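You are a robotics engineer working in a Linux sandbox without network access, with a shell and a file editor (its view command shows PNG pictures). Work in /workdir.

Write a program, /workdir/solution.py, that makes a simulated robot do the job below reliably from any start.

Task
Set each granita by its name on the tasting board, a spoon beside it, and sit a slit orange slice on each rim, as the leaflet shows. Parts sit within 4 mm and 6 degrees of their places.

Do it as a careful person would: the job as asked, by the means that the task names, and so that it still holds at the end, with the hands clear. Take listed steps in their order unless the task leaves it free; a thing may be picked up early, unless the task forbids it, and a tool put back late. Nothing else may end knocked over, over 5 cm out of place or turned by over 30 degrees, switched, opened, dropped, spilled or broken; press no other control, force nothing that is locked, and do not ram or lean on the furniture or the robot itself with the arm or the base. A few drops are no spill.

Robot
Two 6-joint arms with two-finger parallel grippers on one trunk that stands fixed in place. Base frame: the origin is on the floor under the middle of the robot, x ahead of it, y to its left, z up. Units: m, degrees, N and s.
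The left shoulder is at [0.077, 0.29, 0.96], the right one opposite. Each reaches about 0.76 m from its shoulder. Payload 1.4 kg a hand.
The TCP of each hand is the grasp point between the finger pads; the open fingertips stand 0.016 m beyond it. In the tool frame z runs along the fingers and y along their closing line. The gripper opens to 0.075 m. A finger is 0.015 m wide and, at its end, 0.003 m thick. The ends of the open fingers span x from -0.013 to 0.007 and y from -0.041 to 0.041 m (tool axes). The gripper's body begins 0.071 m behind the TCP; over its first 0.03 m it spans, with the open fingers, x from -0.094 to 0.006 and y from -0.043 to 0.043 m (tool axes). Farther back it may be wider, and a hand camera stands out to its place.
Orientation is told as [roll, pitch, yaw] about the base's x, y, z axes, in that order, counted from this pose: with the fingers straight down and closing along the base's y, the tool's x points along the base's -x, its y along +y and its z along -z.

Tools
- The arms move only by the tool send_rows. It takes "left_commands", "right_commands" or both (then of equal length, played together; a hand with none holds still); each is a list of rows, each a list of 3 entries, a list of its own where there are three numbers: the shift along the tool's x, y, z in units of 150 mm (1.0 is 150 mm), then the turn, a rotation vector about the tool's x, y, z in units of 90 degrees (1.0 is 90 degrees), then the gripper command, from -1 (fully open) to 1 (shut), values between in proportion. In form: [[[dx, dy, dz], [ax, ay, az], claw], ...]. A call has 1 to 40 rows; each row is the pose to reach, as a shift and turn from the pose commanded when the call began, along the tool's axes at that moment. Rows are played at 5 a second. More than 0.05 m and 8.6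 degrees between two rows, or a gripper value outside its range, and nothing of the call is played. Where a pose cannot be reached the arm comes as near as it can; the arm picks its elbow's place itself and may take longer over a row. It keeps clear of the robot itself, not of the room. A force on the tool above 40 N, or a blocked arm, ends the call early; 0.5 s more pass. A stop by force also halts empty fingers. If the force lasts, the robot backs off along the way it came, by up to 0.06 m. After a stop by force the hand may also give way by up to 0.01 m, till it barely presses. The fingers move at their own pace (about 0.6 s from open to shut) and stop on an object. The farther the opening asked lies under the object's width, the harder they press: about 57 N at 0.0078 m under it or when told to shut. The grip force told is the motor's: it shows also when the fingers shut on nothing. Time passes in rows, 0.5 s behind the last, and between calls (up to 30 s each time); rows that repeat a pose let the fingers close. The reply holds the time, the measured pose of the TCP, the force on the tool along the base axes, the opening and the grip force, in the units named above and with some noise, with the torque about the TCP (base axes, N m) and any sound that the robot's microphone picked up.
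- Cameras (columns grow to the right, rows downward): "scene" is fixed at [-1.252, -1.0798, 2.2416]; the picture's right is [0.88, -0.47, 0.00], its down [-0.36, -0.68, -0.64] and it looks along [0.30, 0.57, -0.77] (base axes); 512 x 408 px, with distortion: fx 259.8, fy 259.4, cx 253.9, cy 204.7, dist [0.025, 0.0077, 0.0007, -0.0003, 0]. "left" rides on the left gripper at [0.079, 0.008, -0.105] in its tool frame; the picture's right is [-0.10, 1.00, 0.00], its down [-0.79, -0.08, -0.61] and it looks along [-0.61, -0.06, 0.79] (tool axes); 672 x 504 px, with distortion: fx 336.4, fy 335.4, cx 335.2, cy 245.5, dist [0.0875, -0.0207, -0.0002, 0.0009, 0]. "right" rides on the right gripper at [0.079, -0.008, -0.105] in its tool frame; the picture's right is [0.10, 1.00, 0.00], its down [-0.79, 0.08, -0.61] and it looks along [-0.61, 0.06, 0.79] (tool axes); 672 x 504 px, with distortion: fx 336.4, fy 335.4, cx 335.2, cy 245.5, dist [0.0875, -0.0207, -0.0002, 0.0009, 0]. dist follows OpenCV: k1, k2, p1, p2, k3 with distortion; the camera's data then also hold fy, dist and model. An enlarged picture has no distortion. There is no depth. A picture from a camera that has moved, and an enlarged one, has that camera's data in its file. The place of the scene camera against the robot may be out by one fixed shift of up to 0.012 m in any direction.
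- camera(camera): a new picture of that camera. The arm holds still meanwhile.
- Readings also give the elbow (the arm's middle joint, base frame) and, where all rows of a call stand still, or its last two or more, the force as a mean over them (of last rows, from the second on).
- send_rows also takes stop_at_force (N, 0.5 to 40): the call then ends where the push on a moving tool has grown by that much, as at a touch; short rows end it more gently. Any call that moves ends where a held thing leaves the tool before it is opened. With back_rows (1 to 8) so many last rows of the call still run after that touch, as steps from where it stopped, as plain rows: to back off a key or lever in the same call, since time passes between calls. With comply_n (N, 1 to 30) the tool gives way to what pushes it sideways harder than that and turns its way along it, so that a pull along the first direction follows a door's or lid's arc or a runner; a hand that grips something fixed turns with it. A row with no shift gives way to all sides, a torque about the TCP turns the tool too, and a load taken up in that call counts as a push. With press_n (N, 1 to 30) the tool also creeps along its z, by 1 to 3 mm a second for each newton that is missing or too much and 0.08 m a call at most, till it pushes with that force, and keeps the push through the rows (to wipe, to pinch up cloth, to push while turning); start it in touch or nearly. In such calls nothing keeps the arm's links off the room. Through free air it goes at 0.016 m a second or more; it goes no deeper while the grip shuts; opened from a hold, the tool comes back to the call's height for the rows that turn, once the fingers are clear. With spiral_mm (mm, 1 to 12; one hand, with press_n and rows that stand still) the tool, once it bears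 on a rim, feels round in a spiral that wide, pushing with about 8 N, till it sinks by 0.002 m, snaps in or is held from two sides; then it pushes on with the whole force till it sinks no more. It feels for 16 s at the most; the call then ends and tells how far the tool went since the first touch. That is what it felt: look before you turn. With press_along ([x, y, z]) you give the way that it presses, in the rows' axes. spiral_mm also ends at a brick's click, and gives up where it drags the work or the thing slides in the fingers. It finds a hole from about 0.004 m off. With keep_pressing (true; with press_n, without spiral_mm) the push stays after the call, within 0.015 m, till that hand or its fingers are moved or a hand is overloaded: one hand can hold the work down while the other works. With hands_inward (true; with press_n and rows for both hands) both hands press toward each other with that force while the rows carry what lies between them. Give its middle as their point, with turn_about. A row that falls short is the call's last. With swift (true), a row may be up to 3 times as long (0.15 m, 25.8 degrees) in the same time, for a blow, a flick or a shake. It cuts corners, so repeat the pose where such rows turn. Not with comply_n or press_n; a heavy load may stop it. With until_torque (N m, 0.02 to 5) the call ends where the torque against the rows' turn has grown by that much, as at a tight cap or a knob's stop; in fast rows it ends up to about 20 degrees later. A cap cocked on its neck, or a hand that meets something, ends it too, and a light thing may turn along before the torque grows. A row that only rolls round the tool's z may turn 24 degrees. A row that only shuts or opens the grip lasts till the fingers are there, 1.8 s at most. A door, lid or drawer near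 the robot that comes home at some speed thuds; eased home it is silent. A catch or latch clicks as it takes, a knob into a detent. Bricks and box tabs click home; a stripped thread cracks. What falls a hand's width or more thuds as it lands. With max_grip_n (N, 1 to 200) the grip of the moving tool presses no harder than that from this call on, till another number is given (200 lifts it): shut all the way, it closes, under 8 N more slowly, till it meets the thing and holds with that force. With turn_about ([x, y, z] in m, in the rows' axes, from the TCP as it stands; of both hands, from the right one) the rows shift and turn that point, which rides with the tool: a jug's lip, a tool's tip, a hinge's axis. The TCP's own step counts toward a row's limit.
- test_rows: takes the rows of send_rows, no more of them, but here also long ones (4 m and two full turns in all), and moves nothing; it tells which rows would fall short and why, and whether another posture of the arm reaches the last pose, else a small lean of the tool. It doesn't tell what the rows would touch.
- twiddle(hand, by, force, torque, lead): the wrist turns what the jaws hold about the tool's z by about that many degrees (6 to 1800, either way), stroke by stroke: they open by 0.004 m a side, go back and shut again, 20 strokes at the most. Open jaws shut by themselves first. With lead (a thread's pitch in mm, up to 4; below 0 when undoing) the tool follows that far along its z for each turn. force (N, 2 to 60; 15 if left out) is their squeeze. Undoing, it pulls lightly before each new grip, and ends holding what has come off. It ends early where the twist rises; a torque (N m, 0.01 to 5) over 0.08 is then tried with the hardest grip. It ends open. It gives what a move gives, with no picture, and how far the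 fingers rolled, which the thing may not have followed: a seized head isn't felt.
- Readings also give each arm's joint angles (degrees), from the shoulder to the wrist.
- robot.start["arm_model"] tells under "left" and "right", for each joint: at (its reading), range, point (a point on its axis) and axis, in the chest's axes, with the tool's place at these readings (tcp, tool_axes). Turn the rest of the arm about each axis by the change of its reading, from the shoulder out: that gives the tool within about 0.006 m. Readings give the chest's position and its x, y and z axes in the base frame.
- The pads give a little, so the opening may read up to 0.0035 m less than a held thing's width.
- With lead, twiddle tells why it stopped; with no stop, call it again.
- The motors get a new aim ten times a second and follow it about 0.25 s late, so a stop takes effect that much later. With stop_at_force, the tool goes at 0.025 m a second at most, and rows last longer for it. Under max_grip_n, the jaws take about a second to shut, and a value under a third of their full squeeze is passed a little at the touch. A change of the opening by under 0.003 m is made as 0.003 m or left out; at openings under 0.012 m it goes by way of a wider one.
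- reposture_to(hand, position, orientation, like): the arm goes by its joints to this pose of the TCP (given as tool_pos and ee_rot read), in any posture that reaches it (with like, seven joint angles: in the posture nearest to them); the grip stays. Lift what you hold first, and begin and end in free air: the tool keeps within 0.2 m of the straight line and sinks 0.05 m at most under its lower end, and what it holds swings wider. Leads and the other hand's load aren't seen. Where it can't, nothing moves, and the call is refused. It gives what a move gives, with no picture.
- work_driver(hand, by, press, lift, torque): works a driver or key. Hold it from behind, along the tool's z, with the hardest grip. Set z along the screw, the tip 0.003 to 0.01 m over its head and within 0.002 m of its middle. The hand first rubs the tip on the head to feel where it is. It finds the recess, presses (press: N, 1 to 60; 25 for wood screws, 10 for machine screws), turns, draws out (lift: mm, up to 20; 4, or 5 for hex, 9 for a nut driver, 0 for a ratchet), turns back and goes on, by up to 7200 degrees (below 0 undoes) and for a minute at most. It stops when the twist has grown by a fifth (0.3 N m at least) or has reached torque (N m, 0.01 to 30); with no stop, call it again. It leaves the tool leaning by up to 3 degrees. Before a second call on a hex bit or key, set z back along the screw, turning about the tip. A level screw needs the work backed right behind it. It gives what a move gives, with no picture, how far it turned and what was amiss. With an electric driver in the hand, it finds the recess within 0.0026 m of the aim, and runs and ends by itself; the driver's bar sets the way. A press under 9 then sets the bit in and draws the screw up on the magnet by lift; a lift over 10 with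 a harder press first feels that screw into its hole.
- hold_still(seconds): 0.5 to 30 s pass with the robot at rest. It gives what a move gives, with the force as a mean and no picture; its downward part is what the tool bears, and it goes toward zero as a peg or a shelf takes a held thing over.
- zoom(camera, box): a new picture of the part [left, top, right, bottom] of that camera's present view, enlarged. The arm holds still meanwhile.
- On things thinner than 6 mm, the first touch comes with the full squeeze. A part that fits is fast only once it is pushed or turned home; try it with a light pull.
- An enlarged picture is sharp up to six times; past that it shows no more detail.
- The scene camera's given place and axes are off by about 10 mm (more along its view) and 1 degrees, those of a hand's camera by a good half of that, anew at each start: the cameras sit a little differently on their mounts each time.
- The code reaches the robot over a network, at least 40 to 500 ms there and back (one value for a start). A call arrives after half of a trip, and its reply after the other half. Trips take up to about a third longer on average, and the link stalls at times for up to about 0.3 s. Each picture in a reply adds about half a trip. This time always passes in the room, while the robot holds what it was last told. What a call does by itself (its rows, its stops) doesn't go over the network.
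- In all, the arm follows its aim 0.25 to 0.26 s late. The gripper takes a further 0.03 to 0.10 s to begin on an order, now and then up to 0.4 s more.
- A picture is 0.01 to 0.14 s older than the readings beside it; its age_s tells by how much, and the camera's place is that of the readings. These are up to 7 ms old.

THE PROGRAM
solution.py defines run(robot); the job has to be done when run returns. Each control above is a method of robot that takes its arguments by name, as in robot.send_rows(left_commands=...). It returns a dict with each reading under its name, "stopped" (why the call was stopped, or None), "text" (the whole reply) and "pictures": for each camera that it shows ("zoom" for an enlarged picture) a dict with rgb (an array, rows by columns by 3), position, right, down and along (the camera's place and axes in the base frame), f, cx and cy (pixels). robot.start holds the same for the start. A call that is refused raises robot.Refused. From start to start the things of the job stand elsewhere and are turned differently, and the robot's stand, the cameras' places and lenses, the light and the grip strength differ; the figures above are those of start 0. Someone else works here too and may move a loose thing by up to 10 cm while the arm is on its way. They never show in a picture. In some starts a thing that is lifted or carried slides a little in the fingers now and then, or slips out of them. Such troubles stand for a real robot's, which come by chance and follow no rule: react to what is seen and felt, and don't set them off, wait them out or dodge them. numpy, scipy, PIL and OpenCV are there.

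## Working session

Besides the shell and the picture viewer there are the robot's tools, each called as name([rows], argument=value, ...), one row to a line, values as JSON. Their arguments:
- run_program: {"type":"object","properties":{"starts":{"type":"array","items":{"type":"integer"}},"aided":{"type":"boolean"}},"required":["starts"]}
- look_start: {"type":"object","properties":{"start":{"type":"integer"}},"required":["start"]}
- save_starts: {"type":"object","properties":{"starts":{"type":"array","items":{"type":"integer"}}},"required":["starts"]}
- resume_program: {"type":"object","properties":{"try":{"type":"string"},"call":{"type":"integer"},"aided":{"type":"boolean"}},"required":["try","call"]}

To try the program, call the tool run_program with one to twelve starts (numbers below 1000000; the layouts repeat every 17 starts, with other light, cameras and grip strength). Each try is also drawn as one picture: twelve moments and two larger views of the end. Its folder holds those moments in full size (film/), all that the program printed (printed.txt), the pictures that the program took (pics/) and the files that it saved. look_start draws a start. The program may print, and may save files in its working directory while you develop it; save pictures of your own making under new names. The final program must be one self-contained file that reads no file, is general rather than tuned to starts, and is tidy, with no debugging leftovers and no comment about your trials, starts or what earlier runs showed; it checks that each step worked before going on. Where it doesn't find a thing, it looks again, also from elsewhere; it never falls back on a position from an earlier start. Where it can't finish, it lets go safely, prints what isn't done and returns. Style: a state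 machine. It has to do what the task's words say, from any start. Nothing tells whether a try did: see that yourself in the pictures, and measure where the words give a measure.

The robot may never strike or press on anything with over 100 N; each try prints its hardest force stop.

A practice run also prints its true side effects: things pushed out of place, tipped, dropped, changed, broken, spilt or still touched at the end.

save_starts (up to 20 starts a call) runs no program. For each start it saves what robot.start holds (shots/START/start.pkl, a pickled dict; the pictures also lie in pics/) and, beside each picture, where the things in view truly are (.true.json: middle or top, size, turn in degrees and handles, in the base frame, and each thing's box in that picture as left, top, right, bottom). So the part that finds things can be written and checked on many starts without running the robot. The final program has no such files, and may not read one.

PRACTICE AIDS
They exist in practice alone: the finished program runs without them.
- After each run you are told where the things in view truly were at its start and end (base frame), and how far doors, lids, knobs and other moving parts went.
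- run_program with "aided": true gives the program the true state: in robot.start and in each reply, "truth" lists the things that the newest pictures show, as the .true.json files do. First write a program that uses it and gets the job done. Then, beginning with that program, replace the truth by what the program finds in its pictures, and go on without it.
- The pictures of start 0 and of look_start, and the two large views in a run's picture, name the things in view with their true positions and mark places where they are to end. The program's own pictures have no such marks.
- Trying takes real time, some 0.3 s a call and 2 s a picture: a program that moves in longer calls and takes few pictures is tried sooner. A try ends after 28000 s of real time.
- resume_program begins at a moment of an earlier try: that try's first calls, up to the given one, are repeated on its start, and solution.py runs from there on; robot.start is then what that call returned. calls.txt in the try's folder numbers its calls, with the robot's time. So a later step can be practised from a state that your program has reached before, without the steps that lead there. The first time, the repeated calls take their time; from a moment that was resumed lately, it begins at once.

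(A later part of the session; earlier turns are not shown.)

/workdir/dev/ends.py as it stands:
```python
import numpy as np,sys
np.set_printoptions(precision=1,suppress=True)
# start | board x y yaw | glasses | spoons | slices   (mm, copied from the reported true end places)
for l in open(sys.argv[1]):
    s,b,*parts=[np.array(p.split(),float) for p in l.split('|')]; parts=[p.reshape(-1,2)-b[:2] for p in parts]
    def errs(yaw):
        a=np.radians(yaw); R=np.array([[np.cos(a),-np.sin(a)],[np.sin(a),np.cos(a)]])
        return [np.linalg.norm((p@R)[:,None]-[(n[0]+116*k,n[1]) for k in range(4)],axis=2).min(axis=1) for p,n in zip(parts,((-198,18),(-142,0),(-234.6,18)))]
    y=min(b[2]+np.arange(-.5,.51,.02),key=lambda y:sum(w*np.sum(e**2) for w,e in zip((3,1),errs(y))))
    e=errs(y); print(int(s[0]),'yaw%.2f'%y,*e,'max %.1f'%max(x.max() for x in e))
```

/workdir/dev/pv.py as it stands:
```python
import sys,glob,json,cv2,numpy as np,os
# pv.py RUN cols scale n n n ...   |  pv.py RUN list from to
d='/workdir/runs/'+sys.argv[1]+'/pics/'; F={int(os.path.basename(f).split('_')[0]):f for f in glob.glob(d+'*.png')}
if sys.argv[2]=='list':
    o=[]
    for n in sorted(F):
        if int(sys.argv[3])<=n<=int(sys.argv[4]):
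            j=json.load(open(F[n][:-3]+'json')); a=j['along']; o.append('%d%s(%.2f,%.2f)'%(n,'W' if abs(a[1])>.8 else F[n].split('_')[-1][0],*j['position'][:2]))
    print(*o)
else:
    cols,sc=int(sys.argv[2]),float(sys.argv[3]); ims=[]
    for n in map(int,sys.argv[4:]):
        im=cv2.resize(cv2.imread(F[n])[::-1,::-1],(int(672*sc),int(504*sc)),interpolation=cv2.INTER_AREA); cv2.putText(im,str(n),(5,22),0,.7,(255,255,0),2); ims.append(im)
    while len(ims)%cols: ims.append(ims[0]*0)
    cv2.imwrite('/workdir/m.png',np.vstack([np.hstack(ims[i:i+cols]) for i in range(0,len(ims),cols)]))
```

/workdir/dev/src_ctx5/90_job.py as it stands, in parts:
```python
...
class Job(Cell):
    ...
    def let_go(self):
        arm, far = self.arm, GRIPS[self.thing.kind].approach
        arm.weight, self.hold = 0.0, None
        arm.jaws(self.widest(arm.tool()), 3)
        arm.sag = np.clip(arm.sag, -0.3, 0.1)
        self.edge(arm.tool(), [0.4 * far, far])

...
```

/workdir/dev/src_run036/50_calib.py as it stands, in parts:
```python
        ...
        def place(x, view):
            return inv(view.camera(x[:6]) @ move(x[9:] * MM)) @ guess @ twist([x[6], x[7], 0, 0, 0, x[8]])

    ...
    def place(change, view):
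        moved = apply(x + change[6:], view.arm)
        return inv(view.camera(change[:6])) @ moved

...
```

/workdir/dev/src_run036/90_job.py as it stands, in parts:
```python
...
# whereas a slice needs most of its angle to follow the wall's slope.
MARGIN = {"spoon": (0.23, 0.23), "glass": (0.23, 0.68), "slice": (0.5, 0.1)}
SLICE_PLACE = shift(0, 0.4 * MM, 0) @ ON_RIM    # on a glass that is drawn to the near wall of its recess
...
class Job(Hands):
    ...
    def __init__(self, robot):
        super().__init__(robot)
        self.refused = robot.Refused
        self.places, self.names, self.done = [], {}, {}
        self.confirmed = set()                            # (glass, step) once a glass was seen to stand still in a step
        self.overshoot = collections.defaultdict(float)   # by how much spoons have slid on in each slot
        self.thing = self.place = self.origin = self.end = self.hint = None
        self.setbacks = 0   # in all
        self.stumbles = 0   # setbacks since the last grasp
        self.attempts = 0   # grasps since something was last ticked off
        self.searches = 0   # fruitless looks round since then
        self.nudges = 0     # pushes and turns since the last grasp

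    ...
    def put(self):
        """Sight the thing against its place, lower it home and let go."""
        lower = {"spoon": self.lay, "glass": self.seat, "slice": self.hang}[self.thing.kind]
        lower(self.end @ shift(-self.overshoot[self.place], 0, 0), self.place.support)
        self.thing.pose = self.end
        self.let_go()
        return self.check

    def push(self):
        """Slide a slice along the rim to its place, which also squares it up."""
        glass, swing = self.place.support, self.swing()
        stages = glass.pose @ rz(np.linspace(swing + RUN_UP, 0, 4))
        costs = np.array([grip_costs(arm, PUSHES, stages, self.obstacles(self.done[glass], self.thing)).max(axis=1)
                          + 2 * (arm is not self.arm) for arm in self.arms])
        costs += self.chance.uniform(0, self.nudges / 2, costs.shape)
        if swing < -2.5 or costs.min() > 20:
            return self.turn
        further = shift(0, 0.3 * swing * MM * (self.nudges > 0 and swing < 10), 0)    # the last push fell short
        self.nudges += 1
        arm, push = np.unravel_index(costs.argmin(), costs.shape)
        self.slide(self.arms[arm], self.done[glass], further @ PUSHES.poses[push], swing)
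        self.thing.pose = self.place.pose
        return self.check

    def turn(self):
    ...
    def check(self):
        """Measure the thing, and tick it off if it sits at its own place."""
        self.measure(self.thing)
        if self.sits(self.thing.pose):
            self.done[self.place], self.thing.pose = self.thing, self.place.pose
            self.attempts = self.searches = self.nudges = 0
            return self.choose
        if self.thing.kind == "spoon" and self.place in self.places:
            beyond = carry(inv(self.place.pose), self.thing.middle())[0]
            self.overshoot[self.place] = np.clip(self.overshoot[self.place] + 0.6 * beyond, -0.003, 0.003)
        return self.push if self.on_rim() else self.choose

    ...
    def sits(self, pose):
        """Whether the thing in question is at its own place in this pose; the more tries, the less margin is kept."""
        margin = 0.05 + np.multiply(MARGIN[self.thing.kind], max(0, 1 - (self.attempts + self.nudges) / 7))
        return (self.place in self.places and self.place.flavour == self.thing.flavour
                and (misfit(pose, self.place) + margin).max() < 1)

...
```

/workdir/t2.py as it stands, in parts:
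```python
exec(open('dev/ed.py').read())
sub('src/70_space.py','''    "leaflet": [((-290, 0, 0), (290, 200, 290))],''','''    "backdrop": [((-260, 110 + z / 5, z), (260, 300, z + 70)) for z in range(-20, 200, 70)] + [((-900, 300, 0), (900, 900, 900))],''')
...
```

```bash
cd /workdir; python3 - <<'E'
exec(open('dev/ed.py').read())
f='src/90_job.py'
s=open(f).read()
def rep(a,b):
    global s
    assert s.count(a)==1,(a,s.count(a))
    s=s.replace(a,b)
rep('MARGIN = {"spoon": (0.23, 0.23), "glass": (0.23, 0.68), "slice": (0.5, 0.1)}','MARGIN = {"spoon": (0.33, 0.33), "glass": (0.24, 0.7), "slice": (0.58, 0.1)}')
rep('''        self.searches = 0   # fruitless looks round since then
''','''        self.tries = 0      # times that a thing was put or pushed to its own place since then
        self.searches = 0   # fruitless looks round since then
''')
rep('''        self.thing.pose = self.end
        self.let_go()
''','''        self.thing.pose, self.tries = self.end, self.tries + (self.place in self.places)
        self.let_go()
''')
rep('''        self.thing.pose = self.place.pose
        return self.check
''','''        self.thing.pose, self.tries = self.place.pose, self.tries + 1
        return self.check
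''')
rep('self.attempts = self.searches = self.nudges = 0','self.attempts = self.tries = self.searches = self.nudges = 0')
rep('max(0, 1 - (self.attempts + self.nudges) / 7))','max(0, 1 - max(self.tries, self.attempts - 5) / 6))')
open(f,'w').write(s)
E
grep -n "tries" src/90_job.py; sed -n 1,200p dev/fake.py | head -90
```

```text
39:        self.tries = 0      # times that a thing was put or pushed to its own place since then
132:                self.steer(shift(0, 0, share * grips.lift) @ start, (1.5, 1.5, 2.5) if share < 1 else (3, 3, 3), tries=3)
154:        self.thing.pose, self.tries = self.end, self.tries + (self.place in self.places)
171:        self.thing.pose, self.tries = self.place.pose, self.tries + 1
197:            self.attempts = self.tries = self.searches = self.nudges = 0
264:        """Whether the thing in question is at its own place in this pose; the more tries, the less margin is kept."""
265:        margin = 0.05 + np.multiply(MARGIN[self.thing.kind], max(0, 1 - max(self.tries, self.attempts - 5) / 6))
# kinematic stand-in: dry-runs planning and routes on the layouts
exec(open('dev/lib.py').read())
LAY=pickle.load(open('dev/layouts.pkl','rb'))
class Fake:
    class Refused(Exception): pass
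    def __init__(s,st):
        s.start=pickle.load(open(f'shots/{st}/start.pkl','rb')); s.q={h:Arm(s,h).read for h in SIDE}; s.c={}; s.n=0; s.rows=0; s.p=0; s.w={h:.075 for h in SIDE}
    def rep(s):
        r={'stopped':None};s.n+=1
        for h,q in s.q.items():
            T=forward(h,q);g=SIDE[h]
            r[h+'_joint angles']=[-g*q[0],q[1],0,q[2],q[3],90+g*q[4],g*q[5]];r[h+'_tool_pos']=T[:3,3];r[h+'_ee_rot']=Rotation.from_matrix((T@DOWN)[:3,:3]).as_euler('xyz',degrees=True);r[h+'_gripper_width']=max(.003,s.w[h]);r[h+'_finger_force']=5
        return r
    def reposture_to(s,hand,position,orientation,like):
        s.q[hand]=inverse(hand,move(position)@rz(orientation[2])@ry(orientation[1])@rx(orientation[0])@DOWN);s.c[hand]=s.q[hand].copy();return s.rep()
    def send_rows(s,left_commands=None,right_commands=None,**k):
        h='left' if left_commands else 'right';rows=left_commands or right_commands;T=forward(h,s.c[h]);last=np.eye(4);s.rows+=len(rows)
        assert len(rows)<=40
        for r in rows:
            v=twist(np.r_[np.array(r[0])*150,np.array(r[1])*90]);d=gap(last,v);assert np.linalg.norm(d[:3])<50 and np.linalg.norm(d[3:])<8.6,d;last=v
            s.c[h]=inverse(h,T@v);a=s.arms[h];c=s.c[h]-(a.aim_for(s.q[h],0)-a.sag-s.q[h]);s.q[h]=np.clip(s.q[h],c-FRICTION,c+FRICTION);s.w[h]=(1-r[2])*.0375
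        return s.rep()
def pic(s,box=None): s.robot.p+=1; return s.robot.start['pictures'][s.hand]
Arm.picture=pic
locate=lambda shape,guess,views,*a,**k:(guess,Fit(0,0,.9,.9))
read_names=lambda b,v:list(FLAVOURS)
fit_mount=flavour_at=lambda a,v:None
calibrate=lambda a,v,b:(b,v)
spot_board=lambda v:T[0].pose
def ident(s,v): s.things=T[1:]; [s.look_round(r.middle()) for r in s.every('rest')]
Cell.identify=ident
_tr=Cell.travel
def tr(s,arm,q):
    t=time.time(); _tr(s,arm,q)
    if time.time()-t>3: O.append('slow%.0f'%(time.time()-t))
Cell.travel=tr
_f=Cell.face
def face(s,*a,**k):
    r=_f(s,*a,**k)
    if not r: O.append('noview')
    return r
Cell.face=face
_put=Job.put
def put(s): O.append(s.thing.kind[:2]+(str(s.places.index(s.place)//3) if s.place in s.places else 'b')+s.arm.hand[0]+('%d'%round(bearing(-carry(inv(s.place.support.pose),s.end[:3,3]))) if s.thing.kind=='slice' else '')+'/%d'%np.degrees(np.arccos(-s.arm.tool()[2,2]))); return _put(s)
Job.put=put
_sl=Hands.slide
def sl(s,arm,g,p,sw): O.append('>%s%d'%(arm.hand[0],round(np.degrees(np.arccos(-p[2,2]))))); _sl(s,arm,g,p,sw)
_pw=Cell.post_watch
def pw(s,point,axis,el):
    r=_pw(s,point,axis,el); a=s.arm.partner; d=(a.tool()@a.mount)[:3,3]-point; O.append('[%.0f,%.0f,%.2f]'%(abs(wrap(2*(bearing(d)-bearing(axis))))/2,np.degrees(np.arcsin(unit(d)[2])),np.linalg.norm(d)) if r else '[NONE]'); return r
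Cell.post_watch=pw
Hands.slide=sl
_tu=Job.turn
def tu(s): O.append('TURN'); return _tu(s)
Job.turn=tu
PATIENCE=3
for st in map(int,sys.argv[1:]):
    t0=time.time();T=[Thing(*t) for t in LAY[st]];O=[];r=Fake(st);j=Job(r);r.arms={a.hand:a for a in j.arms};j.run()
    print(st,*O,'calls',r.n,'rows',r.rows,'pics',r.p,'%.0fs'%(time.time()-t0),flush=True)
```

```bash
cd /workdir; cp dev/src_run036/90_job.py src/90_job.py; python3 - <<'E'
f='src/90_job.py'
s=open(f).read()
def rep(a,b):
    global s
    assert s.count(a)==1,(a,s.count(a))
    s=s.replace(a,b)
rep('MARGIN = {"spoon": (0.23, 0.23), "glass": (0.23, 0.68), "slice": (0.5, 0.1)}','MARGIN = {"spoon": (0.3, 0.3), "glass": (0.2, 0.6), "slice": (0.47, 0.08)}')
rep('''        self.searches = 0   # fruitless looks round since then
''','''        self.misses = 0     # checks since then that found a thing off its place
        self.searches = 0   # fruitless looks round since then
''')
rep('''self.attempts = self.searches = self.nudges = 0
            return self.choose
''','''self.attempts = self.misses = self.searches = self.nudges = 0
            return self.choose
        self.misses += self.place in self.places
''')
rep('''        margin = 0.05 + np.multiply(MARGIN[self.thing.kind], max(0, 1 - (self.attempts + self.nudges) / 7))
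''','''        tries = max(self.misses, self.attempts - 5) + self.searches
        margin = 0.05 + np.multiply(MARGIN[self.thing.kind], max(0, 1 - tries / 6))
''')
open(f,'w').write(s)
E
./build.sh; diff dev/solution_036.py solution.py; export OMP_NUM_THREADS=1; (timeout 500 python3 dev/fake.py 14 0 > /tmp/f3.txt 2>&1 &) ; timeout 500 python3 dev/fake.py 15 11; sleep 10; cat /tmp/f3.txt
```

```text
built
1909c1909
< MARGIN = {"spoon": (0.23, 0.23), "glass": (0.23, 0.68), "slice": (0.5, 0.1)}
---
> MARGIN = {"spoon": (0.3, 0.3), "glass": (0.2, 0.6), "slice": (0.47, 0.08)}
1936a1937
>         self.misses = 0     # checks since then that found a thing off its place
2094c2095
<             self.attempts = self.searches = self.nudges = 0
---
>             self.attempts = self.misses = self.searches = self.nudges = 0
2095a2097
>         self.misses += self.place in self.places
2162c2164,2165
<         margin = 0.05 + np.multiply(MARGIN[self.thing.kind], max(0, 1 - (self.attempts + self.nudges) / 7))
---
>         tries = max(self.misses, self.attempts - 5) + self.searches
>         margin = 0.05 + np.multiply(MARGIN[self.thing.kind], max(0, 1 - tries / 6))
The tasting board is set.
15 sp0l/42 sp1l/47 sp3r/41 sp2r/47 glbr/35 gl0l/49 gl2r/59 gl3r/60 gl1l/59 sl2l44/63 [14,29,0.36] >r75 sl0l39/63 [6,22,0.36] >l75 sl1l34/63 [4,29,0.36] TURN >l70 sl3r59/63 [31,22,0.36] >r75 calls 550 rows 5777 pics 201 65s
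The tasting board is set.
11 sp1r/48 sp3r/41 spbr/36 spbr/23 sp0l/43 sp2r/47 glbr/35 gl0l/49 gl2r/59 glbl/49 gl1l/64 gl3r/49 sl1l34/63 [5,29,0.36] TURN >l65 sl0l34/63 [10,22,0.36] >l70 sl2l39/63 [10,29,0.36] >r75 sl3r59/63 [30,29,0.36] >r75 calls 625 rows 6640 pics 226 81s
The tasting board is set.
14 sp2r/35 sp1r/35 sp3r/35 sp0r/41 gl1l/59 gl0r/54 gl2r/65 gl3r/55 sl1l24/63 [2,29,0.36] >r55 sl0l14/63 [3,29,0.36] >l60 sl3r34/59 [52,29,0.43] >r45 sl2r44/63 [27,29,0.36] >r45 calls 498 rows 5362 pics 187 72s
The tasting board is set.
0 sp2r/35 sp1r/41 sp0l/43 sp3r/35 gl0r/59 glbl/44 gl1l/54 gl2r/55 gl3r/34 sl0l19/63 [10,29,0.36] >l55 sl1l24/63 [10,29,0.36] >r60 sl2l39/63 [5,29,0.36] >r45 sl3r39/59 [35,29,0.36] >r45 calls 533 rows 5657 pics 200 78s
```

```bash
cd /workdir; cp solution.py dev/solution_037.py; rm -rf dev/src_run037; cp -r src dev/src_run037
```

```text
(no output)
```

run_program(starts=[235,236,237,238,239,240,241,242,243,244,245,246])

```text
start 235: the program ran to its end; ended at 2244 s after 909 calls; force stops 0; side effects: none; picture: runs/037_start235/film.png
truly, at the start (base frame, m): tasting board middle [0.64, -0.145, 0.759], turned -87.0 degrees; tasting spoon middle [0.454, -0.121, 0.768], turned -178.0 degrees; passion fruit granita middle [0.477, -0.418, 0.803], turned -81.0 degrees; slit orange slice middle [0.508, 0.056, 0.781], turned 83.0 degrees; tasting spoon middle [0.455, -0.161, 0.768], turned -178.0 degrees; raspberry granita middle [0.689, 0.309, 0.803], turned -9.0 degrees; slit orange slice middle [0.503, 0.02, 0.781], turned 83.0 degrees; tasting spoon middle [0.457, -0.201, 0.768], turned -178.0 degrees; mint granita middle [0.756, -0.535, 0.803], turned -167.0 degrees; slit orange slice middle [0.499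, -0.016, 0.781], turned 83.0 degrees; tasting spoon middle [0.459, -0.241, 0.768], turned -178.0 degrees; coffee granita middle [0.491, 0.21, 0.803], turned 98.0 degrees; slit orange slice middle [0.494, -0.051, 0.781], turned 83.0 degrees; garnish rail middle [0.501, 0.004, 0.767], turned -97.0 degrees; spoon rest middle [0.456, -0.181, 0.757], turned -88.0 degrees; orange slice middle [0.47, -0.783, 0.767], turned -90.0 degrees
truly, at the end (base frame, m): tasting board middle [0.639, -0.145, 0.759], turned -87.0 degrees; tasting spoon middle [0.638, -0.12, 0.768], turned -178.0 degrees; passion fruit granita middle [0.648, 0.055, 0.817], turned -21.0 degrees; slit orange slice middle [0.647, 0.092, 0.847], turned -89.0 degrees; tasting spoon middle [0.632, -0.003, 0.768], turned -178.0 degrees; raspberry granita middle [0.652, -0.063, 0.817], turned -35.0 degrees; slit orange slice middle [0.651, -0.026, 0.847], turned -87.0 degrees; tasting spoon middle [0.65, -0.35, 0.768], turned -177.0 degrees; mint granita middle [0.658, -0.178, 0.817], turned -149.0 degrees; tasting spoon middle [0.645, -0.235, 0.768], turned -177.0 degrees; coffee granita middle [0.665, -0.293, 0.817], turned 72.0 degrees; slit orange slice middle [0.664, -0.256, 0.847], turned -86.0 degrees; spoon rest middle [0.456, -0.181, 0.757], turned -88.0 degrees; label middle [0.531, 0.525, 0.826], turned -90.0 degrees
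truly, parts that move: gift box right inner wall turns from 90 (shut) to 0 (open) degrees: -0 at the start, -0 to -0 on the way, -0 at the end; gift box right wall top turns from 90 (shut) to 0 (open) degrees: -0 at the start, -0 to -0 on the way, -0 at the end; gift box right outer wall turns from 90 (shut) to 0 (open) degrees: -0 at the start, -0 to -0 on the way, -0 at the end; gift box right front ear turns from 90 (shut) to 0 (open) degrees: -0 at the start, -0 to -0 on the way, -0 at the end
The tasting board is set.

start 236: the program ran to its end; ended at 2005 s after 915 calls; force stops 0; side effects: none; picture: runs/037_start236/film.png
truly, at the start (base frame, m): tasting board middle [0.69, -0.01, 0.759], turned -91.0 degrees; tasting spoon middle [0.532, -0.111, 0.768], turned 172.0 degrees; passion fruit granita middle [0.512, -0.345, 0.803], turned -80.0 degrees; slit orange slice middle [0.537, 0.158, 0.781], turned 85.0 degrees; tasting spoon middle [0.527, -0.151, 0.768], turned 172.0 degrees; raspberry granita middle [0.611, 0.367, 0.803], turned -114.0 degrees; slit orange slice middle [0.533, 0.122, 0.781], turned 85.0 degrees; tasting spoon middle [0.521, -0.191, 0.768], turned 172.0 degrees; mint granita middle [0.761, -0.354, 0.803], turned 37.0 degrees; slit orange slice middle [0.53, 0.087, 0.781], turned 85.0 degrees; tasting spoon middle [0.516, -0.23, 0.768], turned 172.0 degrees; coffee granita middle [0.473, 0.255, 0.803], turned -39.0 degrees; slit orange slice middle [0.526, 0.051, 0.781], turned 85.0 degrees; garnish rail middle [0.532, 0.106, 0.767], turned -95.0 degrees; orange slice middle [0.52, -0.683, 0.767], turned -90.0 degrees; spoon rest middle [0.524, -0.171, 0.757], turned -98.0 degrees
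truly, at the end (base frame, m): tasting board middle [0.69, -0.01, 0.759], turned -91.0 degrees; tasting spoon middle [0.691, 0.131, 0.768], turned 179.0 degrees; passion fruit granita middle [0.708, 0.188, 0.817], turned -29.0 degrees; slit orange slice middle [0.706, -0.007, 0.847], turned -96.0 degrees; tasting spoon middle [0.691, 0.016, 0.768], turned 180.0 degrees; raspberry granita middle [0.707, 0.071, 0.817], turned -143.0 degrees; slit orange slice middle [0.711, 0.225, 0.847], turned -97.0 degrees; tasting spoon middle [0.689, -0.217, 0.768], turned 179.0 degrees; mint granita middle [0.706, -0.044, 0.817], turned 46.0 degrees; slit orange slice middle [0.707, 0.108, 0.847], turned -91.0 degrees; tasting spoon middle [0.69, -0.101, 0.768], turned 179.0 degrees; coffee granita middle [0.705, -0.16, 0.817], turned -97.0 degrees; slit orange slice middle [0.707, -0.124, 0.847], turned -92.0 degrees; spoon rest middle [0.524, -0.171, 0.757], turned -98.0 degrees; garnish rail middle [0.531, 0.106, 0.767], turned -95.0 degrees
Setback: the right arm was stopped in row 4 (right hand): the arm was blocked; the commanded pose is now the measured one
The tasting board is set.

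start 237: the program ran to its end; ended at 1807 s after 863 calls; force stops 0; side effects: none; picture: runs/037_start237/film.png
truly, at the start (base frame, m): tasting board middle [0.638, -0.062, 0.759], turned -89.0 degrees; tasting spoon middle [0.478, -0.193, 0.768], turned 176.0 degrees; passion fruit granita middle [0.51, -0.438, 0.803], turned 112.0 degrees; slit orange slice middle [0.463, 0.141, 0.781], turned 114.0 degrees; tasting spoon middle [0.475, -0.233, 0.768], turned 176.0 degrees; raspberry granita middle [0.72, 0.31, 0.803], turned 106.0 degrees; slit orange slice middle [0.478, 0.108, 0.781], turned 114.0 degrees; tasting spoon middle [0.472, -0.273, 0.768], turned 176.0 degrees; mint granita middle [0.64, -0.458, 0.803], turned -179.0 degrees; slit orange slice middle [0.492, 0.075, 0.781], turned 114.0 degrees; tasting spoon middle [0.469, -0.313, 0.768], turned 176.0 degrees; coffee granita middle [0.526, 0.292, 0.803], turned 6.0 degrees; slit orange slice middle [0.507, 0.042, 0.781], turned 114.0 degrees; garnish rail middle [0.485, 0.093, 0.767], turned -66.0 degrees; spoon rest middle [0.473, -0.253, 0.757], turned -94.0 degrees
truly, at the end (base frame, m): tasting board middle [0.638, -0.062, 0.759], turned -89.0 degrees; tasting spoon middle [0.64, -0.268, 0.768], turned -180.0 degrees; passion fruit granita middle [0.653, 0.138, 0.817], turned -161.0 degrees; slit orange slice middle [0.657, -0.06, 0.847], turned -97.0 degrees; tasting spoon middle [0.641, -0.151, 0.768], turned -180.0 degrees; raspberry granita middle [0.654, 0.021, 0.817], turned 76.0 degrees; slit orange slice middle [0.653, 0.058, 0.847], turned -81.0 degrees; tasting spoon middle [0.637, 0.079, 0.768], turned 179.0 degrees; mint granita middle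 [0.655, -0.096, 0.817], turned -179.0 degrees; slit orange slice middle [0.658, -0.176, 0.847], turned -91.0 degrees; tasting spoon middle [0.638, -0.036, 0.768], turned -179.0 degrees; coffee granita middle [0.657, -0.212, 0.817], turned -23.0 degrees; slit orange slice middle [0.652, 0.175, 0.847], turned -94.0 degrees; spoon rest middle [0.473, -0.253, 0.757], turned -94.0 degrees; garnish rail middle [0.485, 0.093, 0.767], turned -66.0 degrees
truly, parts that move: gift box right inner wall turns from 90 (shut) to 0 (open) degrees: -0 at the start, -0 to -0 on the way, -0 at the end; gift box right front ear turns from 90 (shut) to 0 (open) degrees: -0 at the start, -0 to -0 on the way, -0 at the end; gift box right outer wall turns from 90 (shut) to 0 (open) degrees: -0 at the start, -0 to -0 on the way, -0 at the end
The tasting board is set.

start 238: the program ran to its end; ended at 1912 s after 862 calls; force stops 0; side effects: none; picture: runs/037_start238/film.png
truly, at the start (base frame, m): tasting board middle [0.637, -0.107, 0.759], turned -90.0 degrees; tasting spoon middle [0.468, -0.172, 0.768], turned 174.0 degrees; passion fruit granita middle [0.484, -0.437, 0.803], turned -123.0 degrees; slit orange slice middle [0.486, 0.105, 0.781], turned 74.0 degrees; tasting spoon middle [0.464, -0.212, 0.768], turned 174.0 degrees; raspberry granita middle [0.629, 0.364, 0.803], turned 86.0 degrees; slit orange slice middle [0.477, 0.07, 0.781], turned 74.0 degrees; tasting spoon middle [0.46, -0.252, 0.768], turned 174.0 degrees; mint granita middle [0.725, -0.45, 0.803], turned -148.0 degrees; slit orange slice middle [0.467, 0.036, 0.781], turned 74.0 degrees; tasting spoon middle [0.456, -0.291, 0.768], turned 174.0 degrees; coffee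 granita middle [0.602, 0.201, 0.803], turned -167.0 degrees; garnish rail middle [0.472, 0.054, 0.767], turned -106.0 degrees; spoon rest middle [0.462, -0.232, 0.757], turned -96.0 degrees; orange slice middle [0.47, -0.733, 0.767], turned -90.0 degrees; orange slice middle [0.47, -0.797, 0.767], turned -50.0 degrees
truly, at the end (base frame, m): tasting board middle [0.637, -0.107, 0.759], turned -90.0 degrees; tasting spoon middle [0.636, 0.036, 0.768], turned -180.0 degrees; passion fruit granita middle [0.653, 0.092, 0.817], turned -81.0 degrees; slit orange slice middle [0.656, -0.103, 0.847], turned -96.0 degrees; tasting spoon middle [0.639, -0.197, 0.768], turned -179.0 degrees; raspberry granita middle [0.653, -0.026, 0.817], turned 70.0 degrees; slit orange slice middle [0.655, 0.011, 0.847], turned -88.0 degrees; tasting spoon middle [0.638, -0.082, 0.768], turned -180.0 degrees; mint granita middle [0.655, -0.14, 0.817], turned -103.0 degrees; slit orange slice middle [0.652, 0.129, 0.847], turned -88.0 degrees; tasting spoon middle [0.638, -0.314, 0.768], turned -179.0 degrees; coffee granita middle [0.656, -0.256, 0.817], turned 155.0 degrees; slit orange slice middle [0.657, -0.219, 0.847], turned -93.0 degrees; spoon rest middle [0.462, -0.232, 0.757], turned -96.0 degrees; garnish rail middle [0.472, 0.054, 0.767], turned -106.0 degrees
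truly, parts that move: gift box right inner wall turns from 90 (shut) to 0 (open) degrees: -0 at the start, -0 to -0 on the way, -0 at the end; gift box right wall top turns from 90 (shut) to 0 (open) degrees: -0 at the start, -0 to -0 on the way, -0 at the end; gift box right outer wall turns from 90 (shut) to 0 (open) degrees: -0 at the start, -0 to -0 on the way, -0 at the end; gift box right back ear turns from 90 (shut) to 0 (open) degrees: 0 at the start, 0 to 0 on the way, 0 at the end
The tasting board is set.

start 239: the program ran to its end; ended at 1804 s after 800 calls; force stops 0; side effects: none; picture: runs/037_start239/film.png
truly, at the start (base frame, m): tasting board middle [0.469, -0.211, 0.759], turned -134.0 degrees; tasting spoon middle [0.296, -0.07, 0.756], turned 121.0 degrees; passion fruit granita middle [0.101, -0.496, 0.803], turned 172.0 degrees; slit orange slice middle [0.456, 0.036, 0.781], turned 32.0 degrees; tasting spoon middle [0.283, -0.15, 0.768], turned 136.0 degrees; raspberry granita middle [0.732, 0.011, 0.803], turned 74.0 degrees; slit orange slice middle [0.426, 0.016, 0.781], turned 32.0 degrees; tasting spoon middle [0.255, -0.179, 0.768], turned 136.0 degrees; mint granita middle [0.353, -0.558, 0.803], turned -172.0 degrees; slit orange slice middle [0.395, -0.003, 0.781], turned 32.0 degrees; tasting spoon middle [0.227, -0.208, 0.768], turned 136.0 degrees; coffee granita middle [0.67, 0.134, 0.803], turned 120.0 degrees; slit orange slice middle [0.365, -0.022, 0.781], turned 32.0 degrees; spoon rest middle [0.269, -0.165, 0.757], turned -134.0 degrees; garnish rail middle [0.412, 0.008, 0.767], turned -148.0 degrees; leaflet middle [0.605, -0.38, 0.883], turned -136.0 degrees
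truly, at the end (base frame, m): tasting board middle [0.469, -0.211, 0.759], turned -134.0 degrees; tasting spoon middle [0.569, -0.11, 0.768], turned 135.0 degrees; passion fruit granita middle [0.62, -0.082, 0.817], turned -26.0 degrees; slit orange slice middle [0.646, -0.057, 0.847], turned -138.0 degrees; tasting spoon middle [0.325, -0.359, 0.768], turned 135.0 degrees; raspberry granita middle [0.538, -0.164, 0.817], turned 65.0 degrees; slit orange slice middle [0.564, -0.139, 0.847], turned -138.0 degrees; tasting spoon middle [0.486, -0.193, 0.768], turned 135.0 degrees; mint granita middle [0.457, -0.247, 0.817], turned -121.0 degrees; slit orange slice middle [0.402, -0.303, 0.847], turned -130.0 degrees; tasting spoon middle [0.406, -0.275, 0.768], turned 135.0 degrees; coffee granita middle [0.376, -0.329, 0.817], turned 58.0 degrees; slit orange slice middle [0.483, -0.221, 0.847], turned -126.0 degrees; spoon rest middle [0.269, -0.165, 0.757], turned -134.0 degrees; leaflet middle [0.605, -0.38, 0.883], turned -136.0 degrees; garnish rail middle [0.412, 0.008, 0.767], turned -148.0 degrees
truly, parts that move: gift box right inner wall turns from 90 (shut) to 0 (open) degrees: -0 at the start, -0 to -0 on the way, -0 at the end; gift box right wall top turns from 90 (shut) to 0 (open) degrees: -0 at the start, -0 to -0 on the way, -0 at the end
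Setback: the right arm was stopped in row 22 (right hand): the held thing left the tool; the commanded pose is now the measured one
The tasting board is set.

start 240: the program ran to its end; ended at 2032 s after 873 calls; force stops 0; side effects: none; picture: runs/037_start240/film.png
truly, at the start (base frame, m): tasting board middle [0.629, -0.065, 0.759], turned -89.0 degrees; tasting spoon middle [0.436, -0.143, 0.76], turned -150.0 degrees; passion fruit granita middle [0.441, -0.434, 0.803], turned -144.0 degrees; slit orange slice middle [0.51, 0.158, 0.781], turned 87.0 degrees; tasting spoon middle [0.465, -0.203, 0.768], turned 179.0 degrees; raspberry granita middle [0.708, 0.282, 0.803], turned -126.0 degrees; slit orange slice middle [0.508, 0.122, 0.781], turned 87.0 degrees; tasting spoon middle [0.464, -0.243, 0.768], turned 179.0 degrees; mint granita middle [0.673, -0.491, 0.803], turned -120.0 degrees; tasting spoon middle [0.464, -0.283, 0.768], turned 179.0 degrees; coffee granita middle [0.514, 0.349, 0.803], turned 162.0 degrees; slit orange slice middle [0.505, 0.05, 0.781], turned 87.0 degrees; garnish rail middle [0.508, 0.106, 0.767], turned -93.0 degrees; spoon rest middle [0.464, -0.223, 0.757], turned -91.0 degrees; label feeder middle [0.557, 0.575, 0.787], turned -90.0 degrees
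truly, at the end (base frame, m): tasting board middle [0.629, -0.065, 0.759], turned -89.0 degrees; tasting spoon middle [0.631, -0.271, 0.768], turned -179.0 degrees; passion fruit granita middle [0.644, 0.135, 0.817], turned -58.0 degrees; slit orange slice middle [0.645, 0.055, 0.847], turned -90.0 degrees; tasting spoon middle [0.627, 0.078, 0.768], turned -179.0 degrees; raspberry granita middle [0.644, 0.018, 0.817], turned -157.0 degrees; slit orange slice middle [0.648, -0.061, 0.847], turned -89.0 degrees; tasting spoon middle [0.631, -0.154, 0.768], turned -178.0 degrees; mint granita middle [0.647, -0.097, 0.817], turned -47.0 degrees; slit orange slice middle [0.645, 0.171, 0.847], turned -96.0 degrees; tasting spoon middle [0.628, -0.039, 0.768], turned -179.0 degrees; coffee granita middle [0.648, -0.214, 0.817], turned 95.0 degrees; slit orange slice middle [0.649, -0.177, 0.847], turned -94.0 degrees; spoon rest middle [0.465, -0.225, 0.757], turned -91.0 degrees; garnish rail middle [0.507, 0.106, 0.767], turned -92.0 degrees
truly, parts that move: gift box right inner wall turns from 90 (shut) to 0 (open) degrees: -0 at the start, -0 to -0 on the way, -0 at the end; gift box right outer wall turns from 90 (shut) to 0 (open) degrees: -0 at the start, -0 to -0 on the way, -0 at the end
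The tasting board is set.

start 241: the program ran to its end; ended at 2408 s after 932 calls; force stops 0; side effects: none; picture: runs/037_start241/film.png
truly, at the start (base frame, m): tasting board middle [0.688, -0.113, 0.759], turned -87.0 degrees; tasting spoon middle [0.508, -0.145, 0.768], turned -171.0 degrees; passion fruit granita middle [0.484, -0.463, 0.803], turned -99.0 degrees; slit orange slice middle [0.486, 0.036, 0.781], turned 86.0 degrees; tasting spoon middle [0.515, -0.185, 0.768], turned -171.0 degrees; raspberry granita middle [0.656, 0.213, 0.803], turned -109.0 degrees; slit orange slice middle [0.484, 0.0, 0.781], turned 86.0 degrees; tasting spoon middle [0.522, -0.224, 0.768], turned -171.0 degrees; mint granita middle [0.712, -0.48, 0.803], turned -134.0 degrees; slit orange slice middle [0.482, -0.036, 0.781], turned 86.0 degrees; tasting spoon middle [0.559, -0.388, 0.754], turned -93.0 degrees; coffee granita middle [0.53, 0.223, 0.803], turned 63.0 degrees; slit orange slice middle [0.48, -0.072, 0.781], turned 86.0 degrees; garnish rail middle [0.483, -0.016, 0.767], turned -94.0 degrees; spoon rest middle [0.518, -0.205, 0.757], turned -81.0 degrees
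truly, at the end (base frame, m): tasting board middle [0.688, -0.113, 0.759], turned -87.0 degrees; tasting spoon middle [0.681, 0.028, 0.768], turned -175.0 degrees; passion fruit granita middle [0.694, 0.086, 0.817], turned -54.0 degrees; slit orange slice middle [0.694, 0.123, 0.847], turned -90.0 degrees; tasting spoon middle [0.698, -0.322, 0.768], turned -178.0 degrees; raspberry granita middle [0.702, -0.03, 0.817], turned -142.0 degrees; slit orange slice middle [0.7, 0.007, 0.847], turned -89.0 degrees; tasting spoon middle [0.686, -0.089, 0.768], turned -177.0 degrees; mint granita middle [0.706, -0.146, 0.817], turned -95.0 degrees; slit orange slice middle [0.706, -0.11, 0.847], turned -87.0 degrees; tasting spoon middle [0.693, -0.204, 0.768], turned -177.0 degrees; coffee granita middle [0.712, -0.262, 0.817], turned 8.0 degrees; slit orange slice middle [0.709, -0.226, 0.847], turned -90.0 degrees; spoon rest middle [0.518, -0.205, 0.757], turned -81.0 degrees
truly, parts that move: gift box right inner wall turns from 90 (shut) to 0 (open) degrees: -0 at the start, -0 to -0 on the way, -0 at the end; gift box right wall top turns from 90 (shut) to 0 (open) degrees: -0 at the start, -0 to -0 on the way, -0 at the end; gift box right front ear turns from 90 (shut) to 0 (open) degrees: -0 at the start, -0 to -0 on the way, -0 at the end
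The tasting board is set.

start 242: the program ran to its end; ended at 1613 s after 789 calls; force stops 0; side effects: none; picture: runs/037_start242/film.png
truly, at the start (base frame, m): tasting board middle [0.64, -0.105, 0.759], turned -90.0 degrees; tasting spoon middle [0.477, -0.155, 0.768], turned 169.0 degrees; passion fruit granita middle [0.469, -0.471, 0.803], turned -171.0 degrees; slit orange slice middle [0.472, 0.074, 0.781], turned 85.0 degrees; tasting spoon middle [0.469, -0.195, 0.768], turned 169.0 degrees; raspberry granita middle [0.615, 0.251, 0.803], turned -95.0 degrees; tasting spoon middle [0.462, -0.234, 0.768], turned 169.0 degrees; mint granita middle [0.69, -0.438, 0.803], turned 147.0 degrees; slit orange slice middle [0.466, 0.003, 0.781], turned 85.0 degrees; tasting spoon middle [0.455, -0.273, 0.768], turned 169.0 degrees; coffee granita middle [0.475, 0.252, 0.803], turned 73.0 degrees; slit orange slice middle [0.462, -0.033, 0.781], turned 85.0 degrees; garnish rail middle [0.468, 0.022, 0.767], turned -95.0 degrees; orange slice middle [0.47, -0.733, 0.767], turned -90.0 degrees; spoon rest middle [0.466, -0.214, 0.757], turned -101.0 degrees; orange slice middle [0.47, -0.797, 0.767], turned -50.0 degrees
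truly, at the end (base frame, m): tasting board middle [0.64, -0.105, 0.759], turned -90.0 degrees; tasting spoon middle [0.641, 0.036, 0.768], turned 180.0 degrees; passion fruit granita middle [0.657, 0.093, 0.817], turned -132.0 degrees; slit orange slice middle [0.656, -0.103, 0.847], turned -90.0 degrees; tasting spoon middle [0.642, -0.195, 0.768], turned 179.0 degrees; raspberry granita middle [0.657, -0.023, 0.817], turned -103.0 degrees; slit orange slice middle [0.657, 0.129, 0.847], turned -96.0 degrees; tasting spoon middle [0.64, -0.311, 0.768], turned -180.0 degrees; mint granita middle [0.657, -0.139, 0.817], turned -172.0 degrees; slit orange slice middle [0.656, 0.014, 0.847], turned -85.0 degrees; tasting spoon middle [0.64, -0.08, 0.768], turned 180.0 degrees; coffee granita middle [0.657, -0.254, 0.817], turned 1.0 degrees; slit orange slice middle [0.656, -0.217, 0.847], turned -97.0 degrees; spoon rest middle [0.466, -0.214, 0.757], turned -101.0 degrees; garnish rail middle [0.467, 0.022, 0.767], turned -96.0 degrees
truly, parts that move: gift box right inner wall turns from 90 (shut) to 0 (open) degrees: -0 at the start, -0 to -0 on the way, -0 at the end
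The tasting board is set.

start 243: the program ran to its end; ended at 1876 s after 855 calls; force stops 0; side effects: none; picture: runs/037_start243/film.png
truly, at the start (base frame, m): tasting board middle [0.643, -0.163, 0.759], turned -89.0 degrees; tasting spoon middle [0.454, -0.211, 0.768], turned -170.0 degrees; passion fruit granita middle [0.455, -0.469, 0.803], turned -58.0 degrees; slit orange slice middle [0.47, 0.013, 0.781], turned 106.0 degrees; tasting spoon middle [0.461, -0.251, 0.768], turned -170.0 degrees; raspberry granita middle [0.741, 0.226, 0.803], turned -13.0 degrees; slit orange slice middle [0.48, -0.022, 0.781], turned 106.0 degrees; tasting spoon middle [0.468, -0.29, 0.768], turned -170.0 degrees; mint granita middle [0.57, -0.481, 0.803], turned 166.0 degrees; slit orange slice middle [0.49, -0.056, 0.781], turned 106.0 degrees; tasting spoon middle [0.477, -0.348, 0.76], turned 162.0 degrees; coffee granita middle [0.6, 0.226, 0.803], turned -147.0 degrees; slit orange slice middle [0.5, -0.091, 0.781], turned 106.0 degrees; spoon rest middle [0.464, -0.27, 0.757], turned -80.0 degrees; garnish rail middle [0.485, -0.037, 0.767], turned -74.0 degrees
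truly, at the end (base frame, m): tasting board middle [0.643, -0.163, 0.759], turned -89.0 degrees; tasting spoon middle [0.647, -0.367, 0.768], turned -179.0 degrees; passion fruit granita middle [0.657, 0.035, 0.817], turned -12.0 degrees; slit orange slice middle [0.659, 0.071, 0.847], turned -98.0 degrees; tasting spoon middle [0.643, -0.255, 0.768], turned -179.0 degrees; raspberry granita middle [0.66, -0.08, 0.817], turned -51.0 degrees; slit orange slice middle [0.661, -0.044, 0.847], turned -87.0 degrees; tasting spoon middle [0.641, -0.138, 0.768], turned -179.0 degrees; mint granita middle [0.66, -0.197, 0.817], turned -154.0 degrees; slit orange slice middle [0.662, -0.276, 0.847], turned -91.0 degrees; tasting spoon middle [0.64, -0.022, 0.768], turned -179.0 degrees; coffee granita middle [0.663, -0.312, 0.817], turned 172.0 degrees; slit orange slice middle [0.662, -0.16, 0.847], turned -86.0 degrees; spoon rest middle [0.464, -0.271, 0.757], turned -80.0 degrees; garnish rail middle [0.485, -0.037, 0.767], turned -74.0 degrees; label middle [0.531, 0.525, 0.826], turned -90.0 degrees
truly, parts that move: gift box right inner wall turns from 90 (shut) to 0 (open) degrees: -0 at the start, -0 to -0 on the way, -0 at the end; gift box right outer wall turns from 90 (shut) to 0 (open) degrees: -0 at the start, -0 to -0 on the way, -0 at the end
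The tasting board is set.

start 244: the program ran to its end; ended at 1701 s after 782 calls; force stops 0; side effects: none; picture: runs/037_start244/film.png
truly, at the start (base frame, m): tasting board middle [0.643, -0.071, 0.759], turned -89.0 degrees; tasting spoon middle [0.47, -0.101, 0.768], turned 176.0 degrees; passion fruit granita middle [0.456, -0.367, 0.803], turned -124.0 degrees; slit orange slice middle [0.52, 0.08, 0.781], turned 69.0 degrees; tasting spoon middle [0.468, -0.141, 0.768], turned 176.0 degrees; raspberry granita middle [0.686, 0.345, 0.803], turned 79.0 degrees; slit orange slice middle [0.507, 0.046, 0.781], turned 69.0 degrees; tasting spoon middle [0.465, -0.18, 0.768], turned 176.0 degrees; mint granita middle [0.575, -0.404, 0.803], turned -87.0 degrees; slit orange slice middle [0.495, 0.012, 0.781], turned 69.0 degrees; tasting spoon middle [0.426, -0.229, 0.762], turned -172.0 degrees; coffee granita middle [0.472, 0.265, 0.803], turned 19.0 degrees; slit orange slice middle [0.482, -0.021, 0.781], turned 69.0 degrees; garnish rail middle [0.502, 0.031, 0.767], turned -111.0 degrees; spoon rest middle [0.466, -0.161, 0.757], turned -94.0 degrees; orange slice middle [0.47, -0.732, 0.767], turned -90.0 degrees
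truly, at the end (base frame, m): tasting board middle [0.643, -0.071, 0.759], turned -89.0 degrees; tasting spoon middle [0.642, 0.07, 0.768], turned -179.0 degrees; passion fruit granita middle [0.657, 0.128, 0.817], turned -43.0 degrees; slit orange slice middle [0.663, -0.067, 0.847], turned -96.0 degrees; tasting spoon middle [0.647, -0.278, 0.768], turned -179.0 degrees; raspberry granita middle [0.659, 0.012, 0.817], turned 56.0 degrees; slit orange slice middle [0.659, 0.049, 0.847], turned -87.0 degrees; tasting spoon middle [0.645, -0.16, 0.768], turned -179.0 degrees; mint granita middle [0.661, -0.103, 0.817], turned -62.0 degrees; slit orange slice middle [0.656, 0.165, 0.847], turned -95.0 degrees; tasting spoon middle [0.644, -0.045, 0.768], turned -180.0 degrees; coffee granita middle [0.662, -0.221, 0.817], turned -37.0 degrees; slit orange slice middle [0.663, -0.184, 0.847], turned -90.0 degrees; spoon rest middle [0.466, -0.16, 0.757], turned -94.0 degrees
truly, parts that move: gift box right inner wall turns from 90 (shut) to 0 (open) degrees: -0 at the start, -0 to -0 on the way, -0 at the end; gift box right lid wing turns from 90 (shut) to 0 (open) degrees: 0 at the start, 0 to 0 on the way, 0 at the end
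Setback: the right arm was stopped in row 4 (right hand): the arm was blocked; the commanded pose is now the measured one
The tasting board is set.

start 245: the program ran to its end; ended at 2164 s after 922 calls; force stops 0; side effects: none; picture: runs/037_start245/film.png
truly, at the start (base frame, m): tasting board middle [0.645, -0.056, 0.759], turned -90.0 degrees; tasting spoon middle [0.487, -0.043, 0.754], turned 174.0 degrees; passion fruit granita middle [0.524, -0.365, 0.803], turned -101.0 degrees; slit orange slice middle [0.446, 0.134, 0.781], turned 115.0 degrees; tasting spoon middle [0.475, -0.159, 0.768], turned 164.0 degrees; raspberry granita middle [0.759, 0.31, 0.803], turned 14.0 degrees; slit orange slice middle [0.461, 0.102, 0.781], turned 115.0 degrees; tasting spoon middle [0.464, -0.197, 0.768], turned 164.0 degrees; mint granita middle [0.767, -0.402, 0.803], turned -146.0 degrees; slit orange slice middle [0.477, 0.069, 0.781], turned 115.0 degrees; tasting spoon middle [0.453, -0.236, 0.768], turned 164.0 degrees; coffee granita middle [0.589, 0.284, 0.803], turned 133.0 degrees; slit orange slice middle [0.492, 0.036, 0.781], turned 115.0 degrees; garnish rail middle [0.468, 0.087, 0.767], turned -65.0 degrees; spoon rest middle [0.469, -0.178, 0.757], turned -106.0 degrees; orange slice middle [0.47, -0.732, 0.767], turned -90.0 degrees
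truly, at the end (base frame, m): tasting board middle [0.644, -0.056, 0.759], turned -90.0 degrees; tasting spoon middle [0.643, 0.086, 0.768], turned -180.0 degrees; passion fruit granita middle [0.661, 0.144, 0.817], turned -24.0 degrees; slit orange slice middle [0.661, 0.064, 0.847], turned -96.0 degrees; tasting spoon middle [0.645, -0.146, 0.768], turned -180.0 degrees; raspberry granita middle [0.661, 0.027, 0.817], turned 2.0 degrees; slit orange slice middle [0.661, -0.053, 0.847], turned -84.0 degrees; tasting spoon middle [0.647, -0.262, 0.768], turned 180.0 degrees; mint granita middle [0.661, -0.09, 0.817], turned -105.0 degrees; slit orange slice middle [0.662, 0.181, 0.847], turned -92.0 degrees; tasting spoon middle [0.642, -0.03, 0.768], turned -180.0 degrees; coffee granita middle [0.662, -0.206, 0.817], turned 79.0 degrees; slit orange slice middle [0.664, -0.169, 0.847], turned -94.0 degrees; spoon rest middle [0.469, -0.178, 0.757], turned -106.0 degrees; garnish rail middle [0.468, 0.087, 0.767], turned -65.0 degrees
truly, parts that move: gift box right inner wall turns from 90 (shut) to 0 (open) degrees: -0 at the start, -0 to -0 on the way, -0 at the end; gift box right wall top turns from 90 (shut) to 0 (open) degrees: -0 at the start, -0 to -0 on the way, -0 at the end
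Setback: the left arm was stopped in row 9 (left hand): the arm was blocked; the commanded pose is now the measured one
The tasting board is set.

start 246: the program ran to its end; ended at 1933 s after 803 calls; force stops 0; side effects: none; picture: runs/037_start246/film.png
truly, at the start (base frame, m): tasting board middle [0.648, -0.105, 0.759], turned -89.0 degrees; tasting spoon middle [0.469, -0.16, 0.768], turned 179.0 degrees; passion fruit granita middle [0.52, -0.45, 0.803], turned 9.0 degrees; slit orange slice middle [0.521, 0.097, 0.781], turned 54.0 degrees; tasting spoon middle [0.468, -0.2, 0.768], turned 179.0 degrees; raspberry granita middle [0.606, 0.283, 0.803], turned 49.0 degrees; slit orange slice middle [0.5, 0.068, 0.781], turned 54.0 degrees; tasting spoon middle [0.468, -0.24, 0.768], turned 179.0 degrees; mint granita middle [0.657, -0.427, 0.803], turned -83.0 degrees; slit orange slice middle [0.478, 0.039, 0.781], turned 54.0 degrees; tasting spoon middle [0.467, -0.279, 0.768], turned 179.0 degrees; coffee granita middle [0.46, 0.233, 0.803], turned 125.0 degrees; slit orange slice middle [0.457, 0.009, 0.781], turned 54.0 degrees; label middle [0.531, 0.575, 0.826], turned -90.0 degrees; label feeder middle [0.557, 0.575, 0.787], turned -90.0 degrees; spoon rest middle [0.468, -0.22, 0.757], turned -91.0 degrees
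truly, at the end (base frame, m): tasting board middle [0.648, -0.105, 0.759], turned -89.0 degrees; tasting spoon middle [0.645, 0.037, 0.768], turned -179.0 degrees; passion fruit granita middle [0.66, 0.093, 0.817], turned 46.0 degrees; slit orange slice middle [0.666, -0.103, 0.847], turned -95.0 degrees; tasting spoon middle [0.651, -0.196, 0.768], turned -179.0 degrees; raspberry granita middle [0.664, -0.023, 0.817], turned 43.0 degrees; slit orange slice middle [0.663, 0.014, 0.847], turned -84.0 degrees; tasting spoon middle [0.652, -0.313, 0.768], turned -179.0 degrees; mint granita middle [0.666, -0.139, 0.817], turned -72.0 degrees; slit orange slice middle [0.659, 0.13, 0.847], turned -87.0 degrees; tasting spoon middle [0.645, -0.08, 0.768], turned -179.0 degrees; coffee granita middle [0.67, -0.254, 0.817], turned 86.0 degrees; slit orange slice middle [0.671, -0.217, 0.847], turned -85.0 degrees; spoon rest middle [0.468, -0.22, 0.757], turned -91.0 degrees; garnish rail middle [0.489, 0.055, 0.767], turned -126.0 degrees
truly, parts that move: gift box right inner wall turns from 90 (shut) to 0 (open) degrees: -0 at the start, -0 to -0 on the way, -0 at the end; gift box right outer wall turns from 90 (shut) to 0 (open) degrees: -0 at the start, -0 to -0 on the way, -0 at the end
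The tasting board is set.
```

```bash
cd /workdir; cat > dev/e037.txt <<'E'
235|639 -145 -87|648 55 652 -63 658 -178 665 -293|638 -120 632 -3 650 -350 645 -235|647 92 651 -26 664 -256
236|690 -10 -91|708 188 707 71 706 -44 705 -160|691 131 691 16 689 -217 690 -101|706 -7 711 225 707 108 707 -124
237|638 -62 -89|653 138 654 21 655 -96 657 -212|640 -268 641 -151 637 79 638 -36|657 -60 653 58 658 -176 652 175
238|637 -107 -90|653 92 653 -26 655 -140 656 -256|636 36 639 -197 638 -82 638 -314|656 -103 655 11 652 129 657 -219
239|469 -211 -134|620 -82 538 -164 457 -247 376 -329|569 -110 325 -359 486 -193 406 -275|646 -57 564 -139 402 -303 483 -221
240|629 -65 -89|644 135 644 18 647 -97 648 -214|631 -271 627 78 631 -154 628 -39|645 55 648 -61 645 171 649 -177
241|688 -113 -87|694 86 702 -30 706 -146 712 -262|681 28 698 -322 686 -89 693 -204|694 123 700 7 706 -110 709 -226
242|640 -105 -90|657 93 657 -23 657 -139 657 -254|641 36 642 -195 640 -311 640 -80|656 -103 657 129 656 14 656 -217
243|643 -163 -89|657 35 660 -80 660 -197 663 -312|647 -367 643 -255 641 -138 640 -22|659 71 661 -44 662 -276 662 -160
244|643 -71 -89|657 128 659 12 661 -103 662 -221|642 70 647 -278 645 -160 644 -45|663 -67 659 49 656 165 663 -184
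245|644 -56 -90|661 144 661 27 661 -90 662 -206|643 86 645 -146 647 -262 642 -30|661 64 661 -53 662 181 664 -169
246|648 -105 -89|660 93 664 -23 666 -139 670 -254|645 37 651 -196 652 -313 645 -80|666 -103 663 14 659 130 671 -217
E
python3 dev/ends.py dev/e037.txt
Z=$(ls runs/037_start235/pics | grep zoom.png | cut -d_ -f1 | sort -n | tail -8 | tr '\n' ' '); python3 dev/pv.py 037_start235 4 0.6 $Z
```

```text
235 yaw-87.10 [1.7 1.2 0.7 1. ] [1.  0.3 0.9 1.5] [2.6 0.4 1.9] max 2.6
236 yaw-90.50 [1.7 1.9 1.7 1.7] [1.  0.8 1.3 1.3] [2.1 1.1 2.1 0.4] max 2.1
237 yaw-89.28 [1.9 1.2 1.4 0.9] [0.6 2.1 1.3 0.3] [1.3 1.9 1.  2.4] max 2.4
238 yaw-89.50 [0.9 1.7 0.9 0.9] [1.  1.2 1.6 1.3] [1.6 1.3 1.6 1.6] max 1.7
239 yaw-134.48 [0.7 1.7 1.3 1.8] [0.6 1.1 1.3 0.2] [0.8 0.9 1.6 1. ] max 1.8
240 yaw-89.16 [1.8 1.9 1.8 1.4] [1.  1.  1.2 0.6] [1.2 1.5 1.9 1.2] max 1.9
241 yaw-87.06 [1.9 0.3 1.7 1.7] [0.9 3.3 2.1 1.2] [0.8 0.6 0.5 2.9] max 3.3
242 yaw-89.92 [0.7 0.9 1.  1.6] [1.6 1.9 0.3 1. ] [2.1 0.9 1.9 2.6] max 2.6
243 yaw-89.02 [0.7 0.8 1.6 0.9] [2.  2.5 1.8 1.1] [2.2 2.  0.9 1.1] max 2.5
244 yaw-89.06 [1.  1.  1.8 1.5] [1.7 1.2 1.1 1.4] [2.3 1.1 1.6 0.2] max 2.3
245 yaw-89.64 [1.9 1.  1.2 0.9] [0.1 0.4 1.7 1.8] [1.3 1.  2.7 1.3] max 2.7
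246 yaw-88.50 [0.9 0.5 1.  0.5] [0.7 1.2 2.5 2.5] [1.1 0.1 0.9 2.2] max 2.5
```

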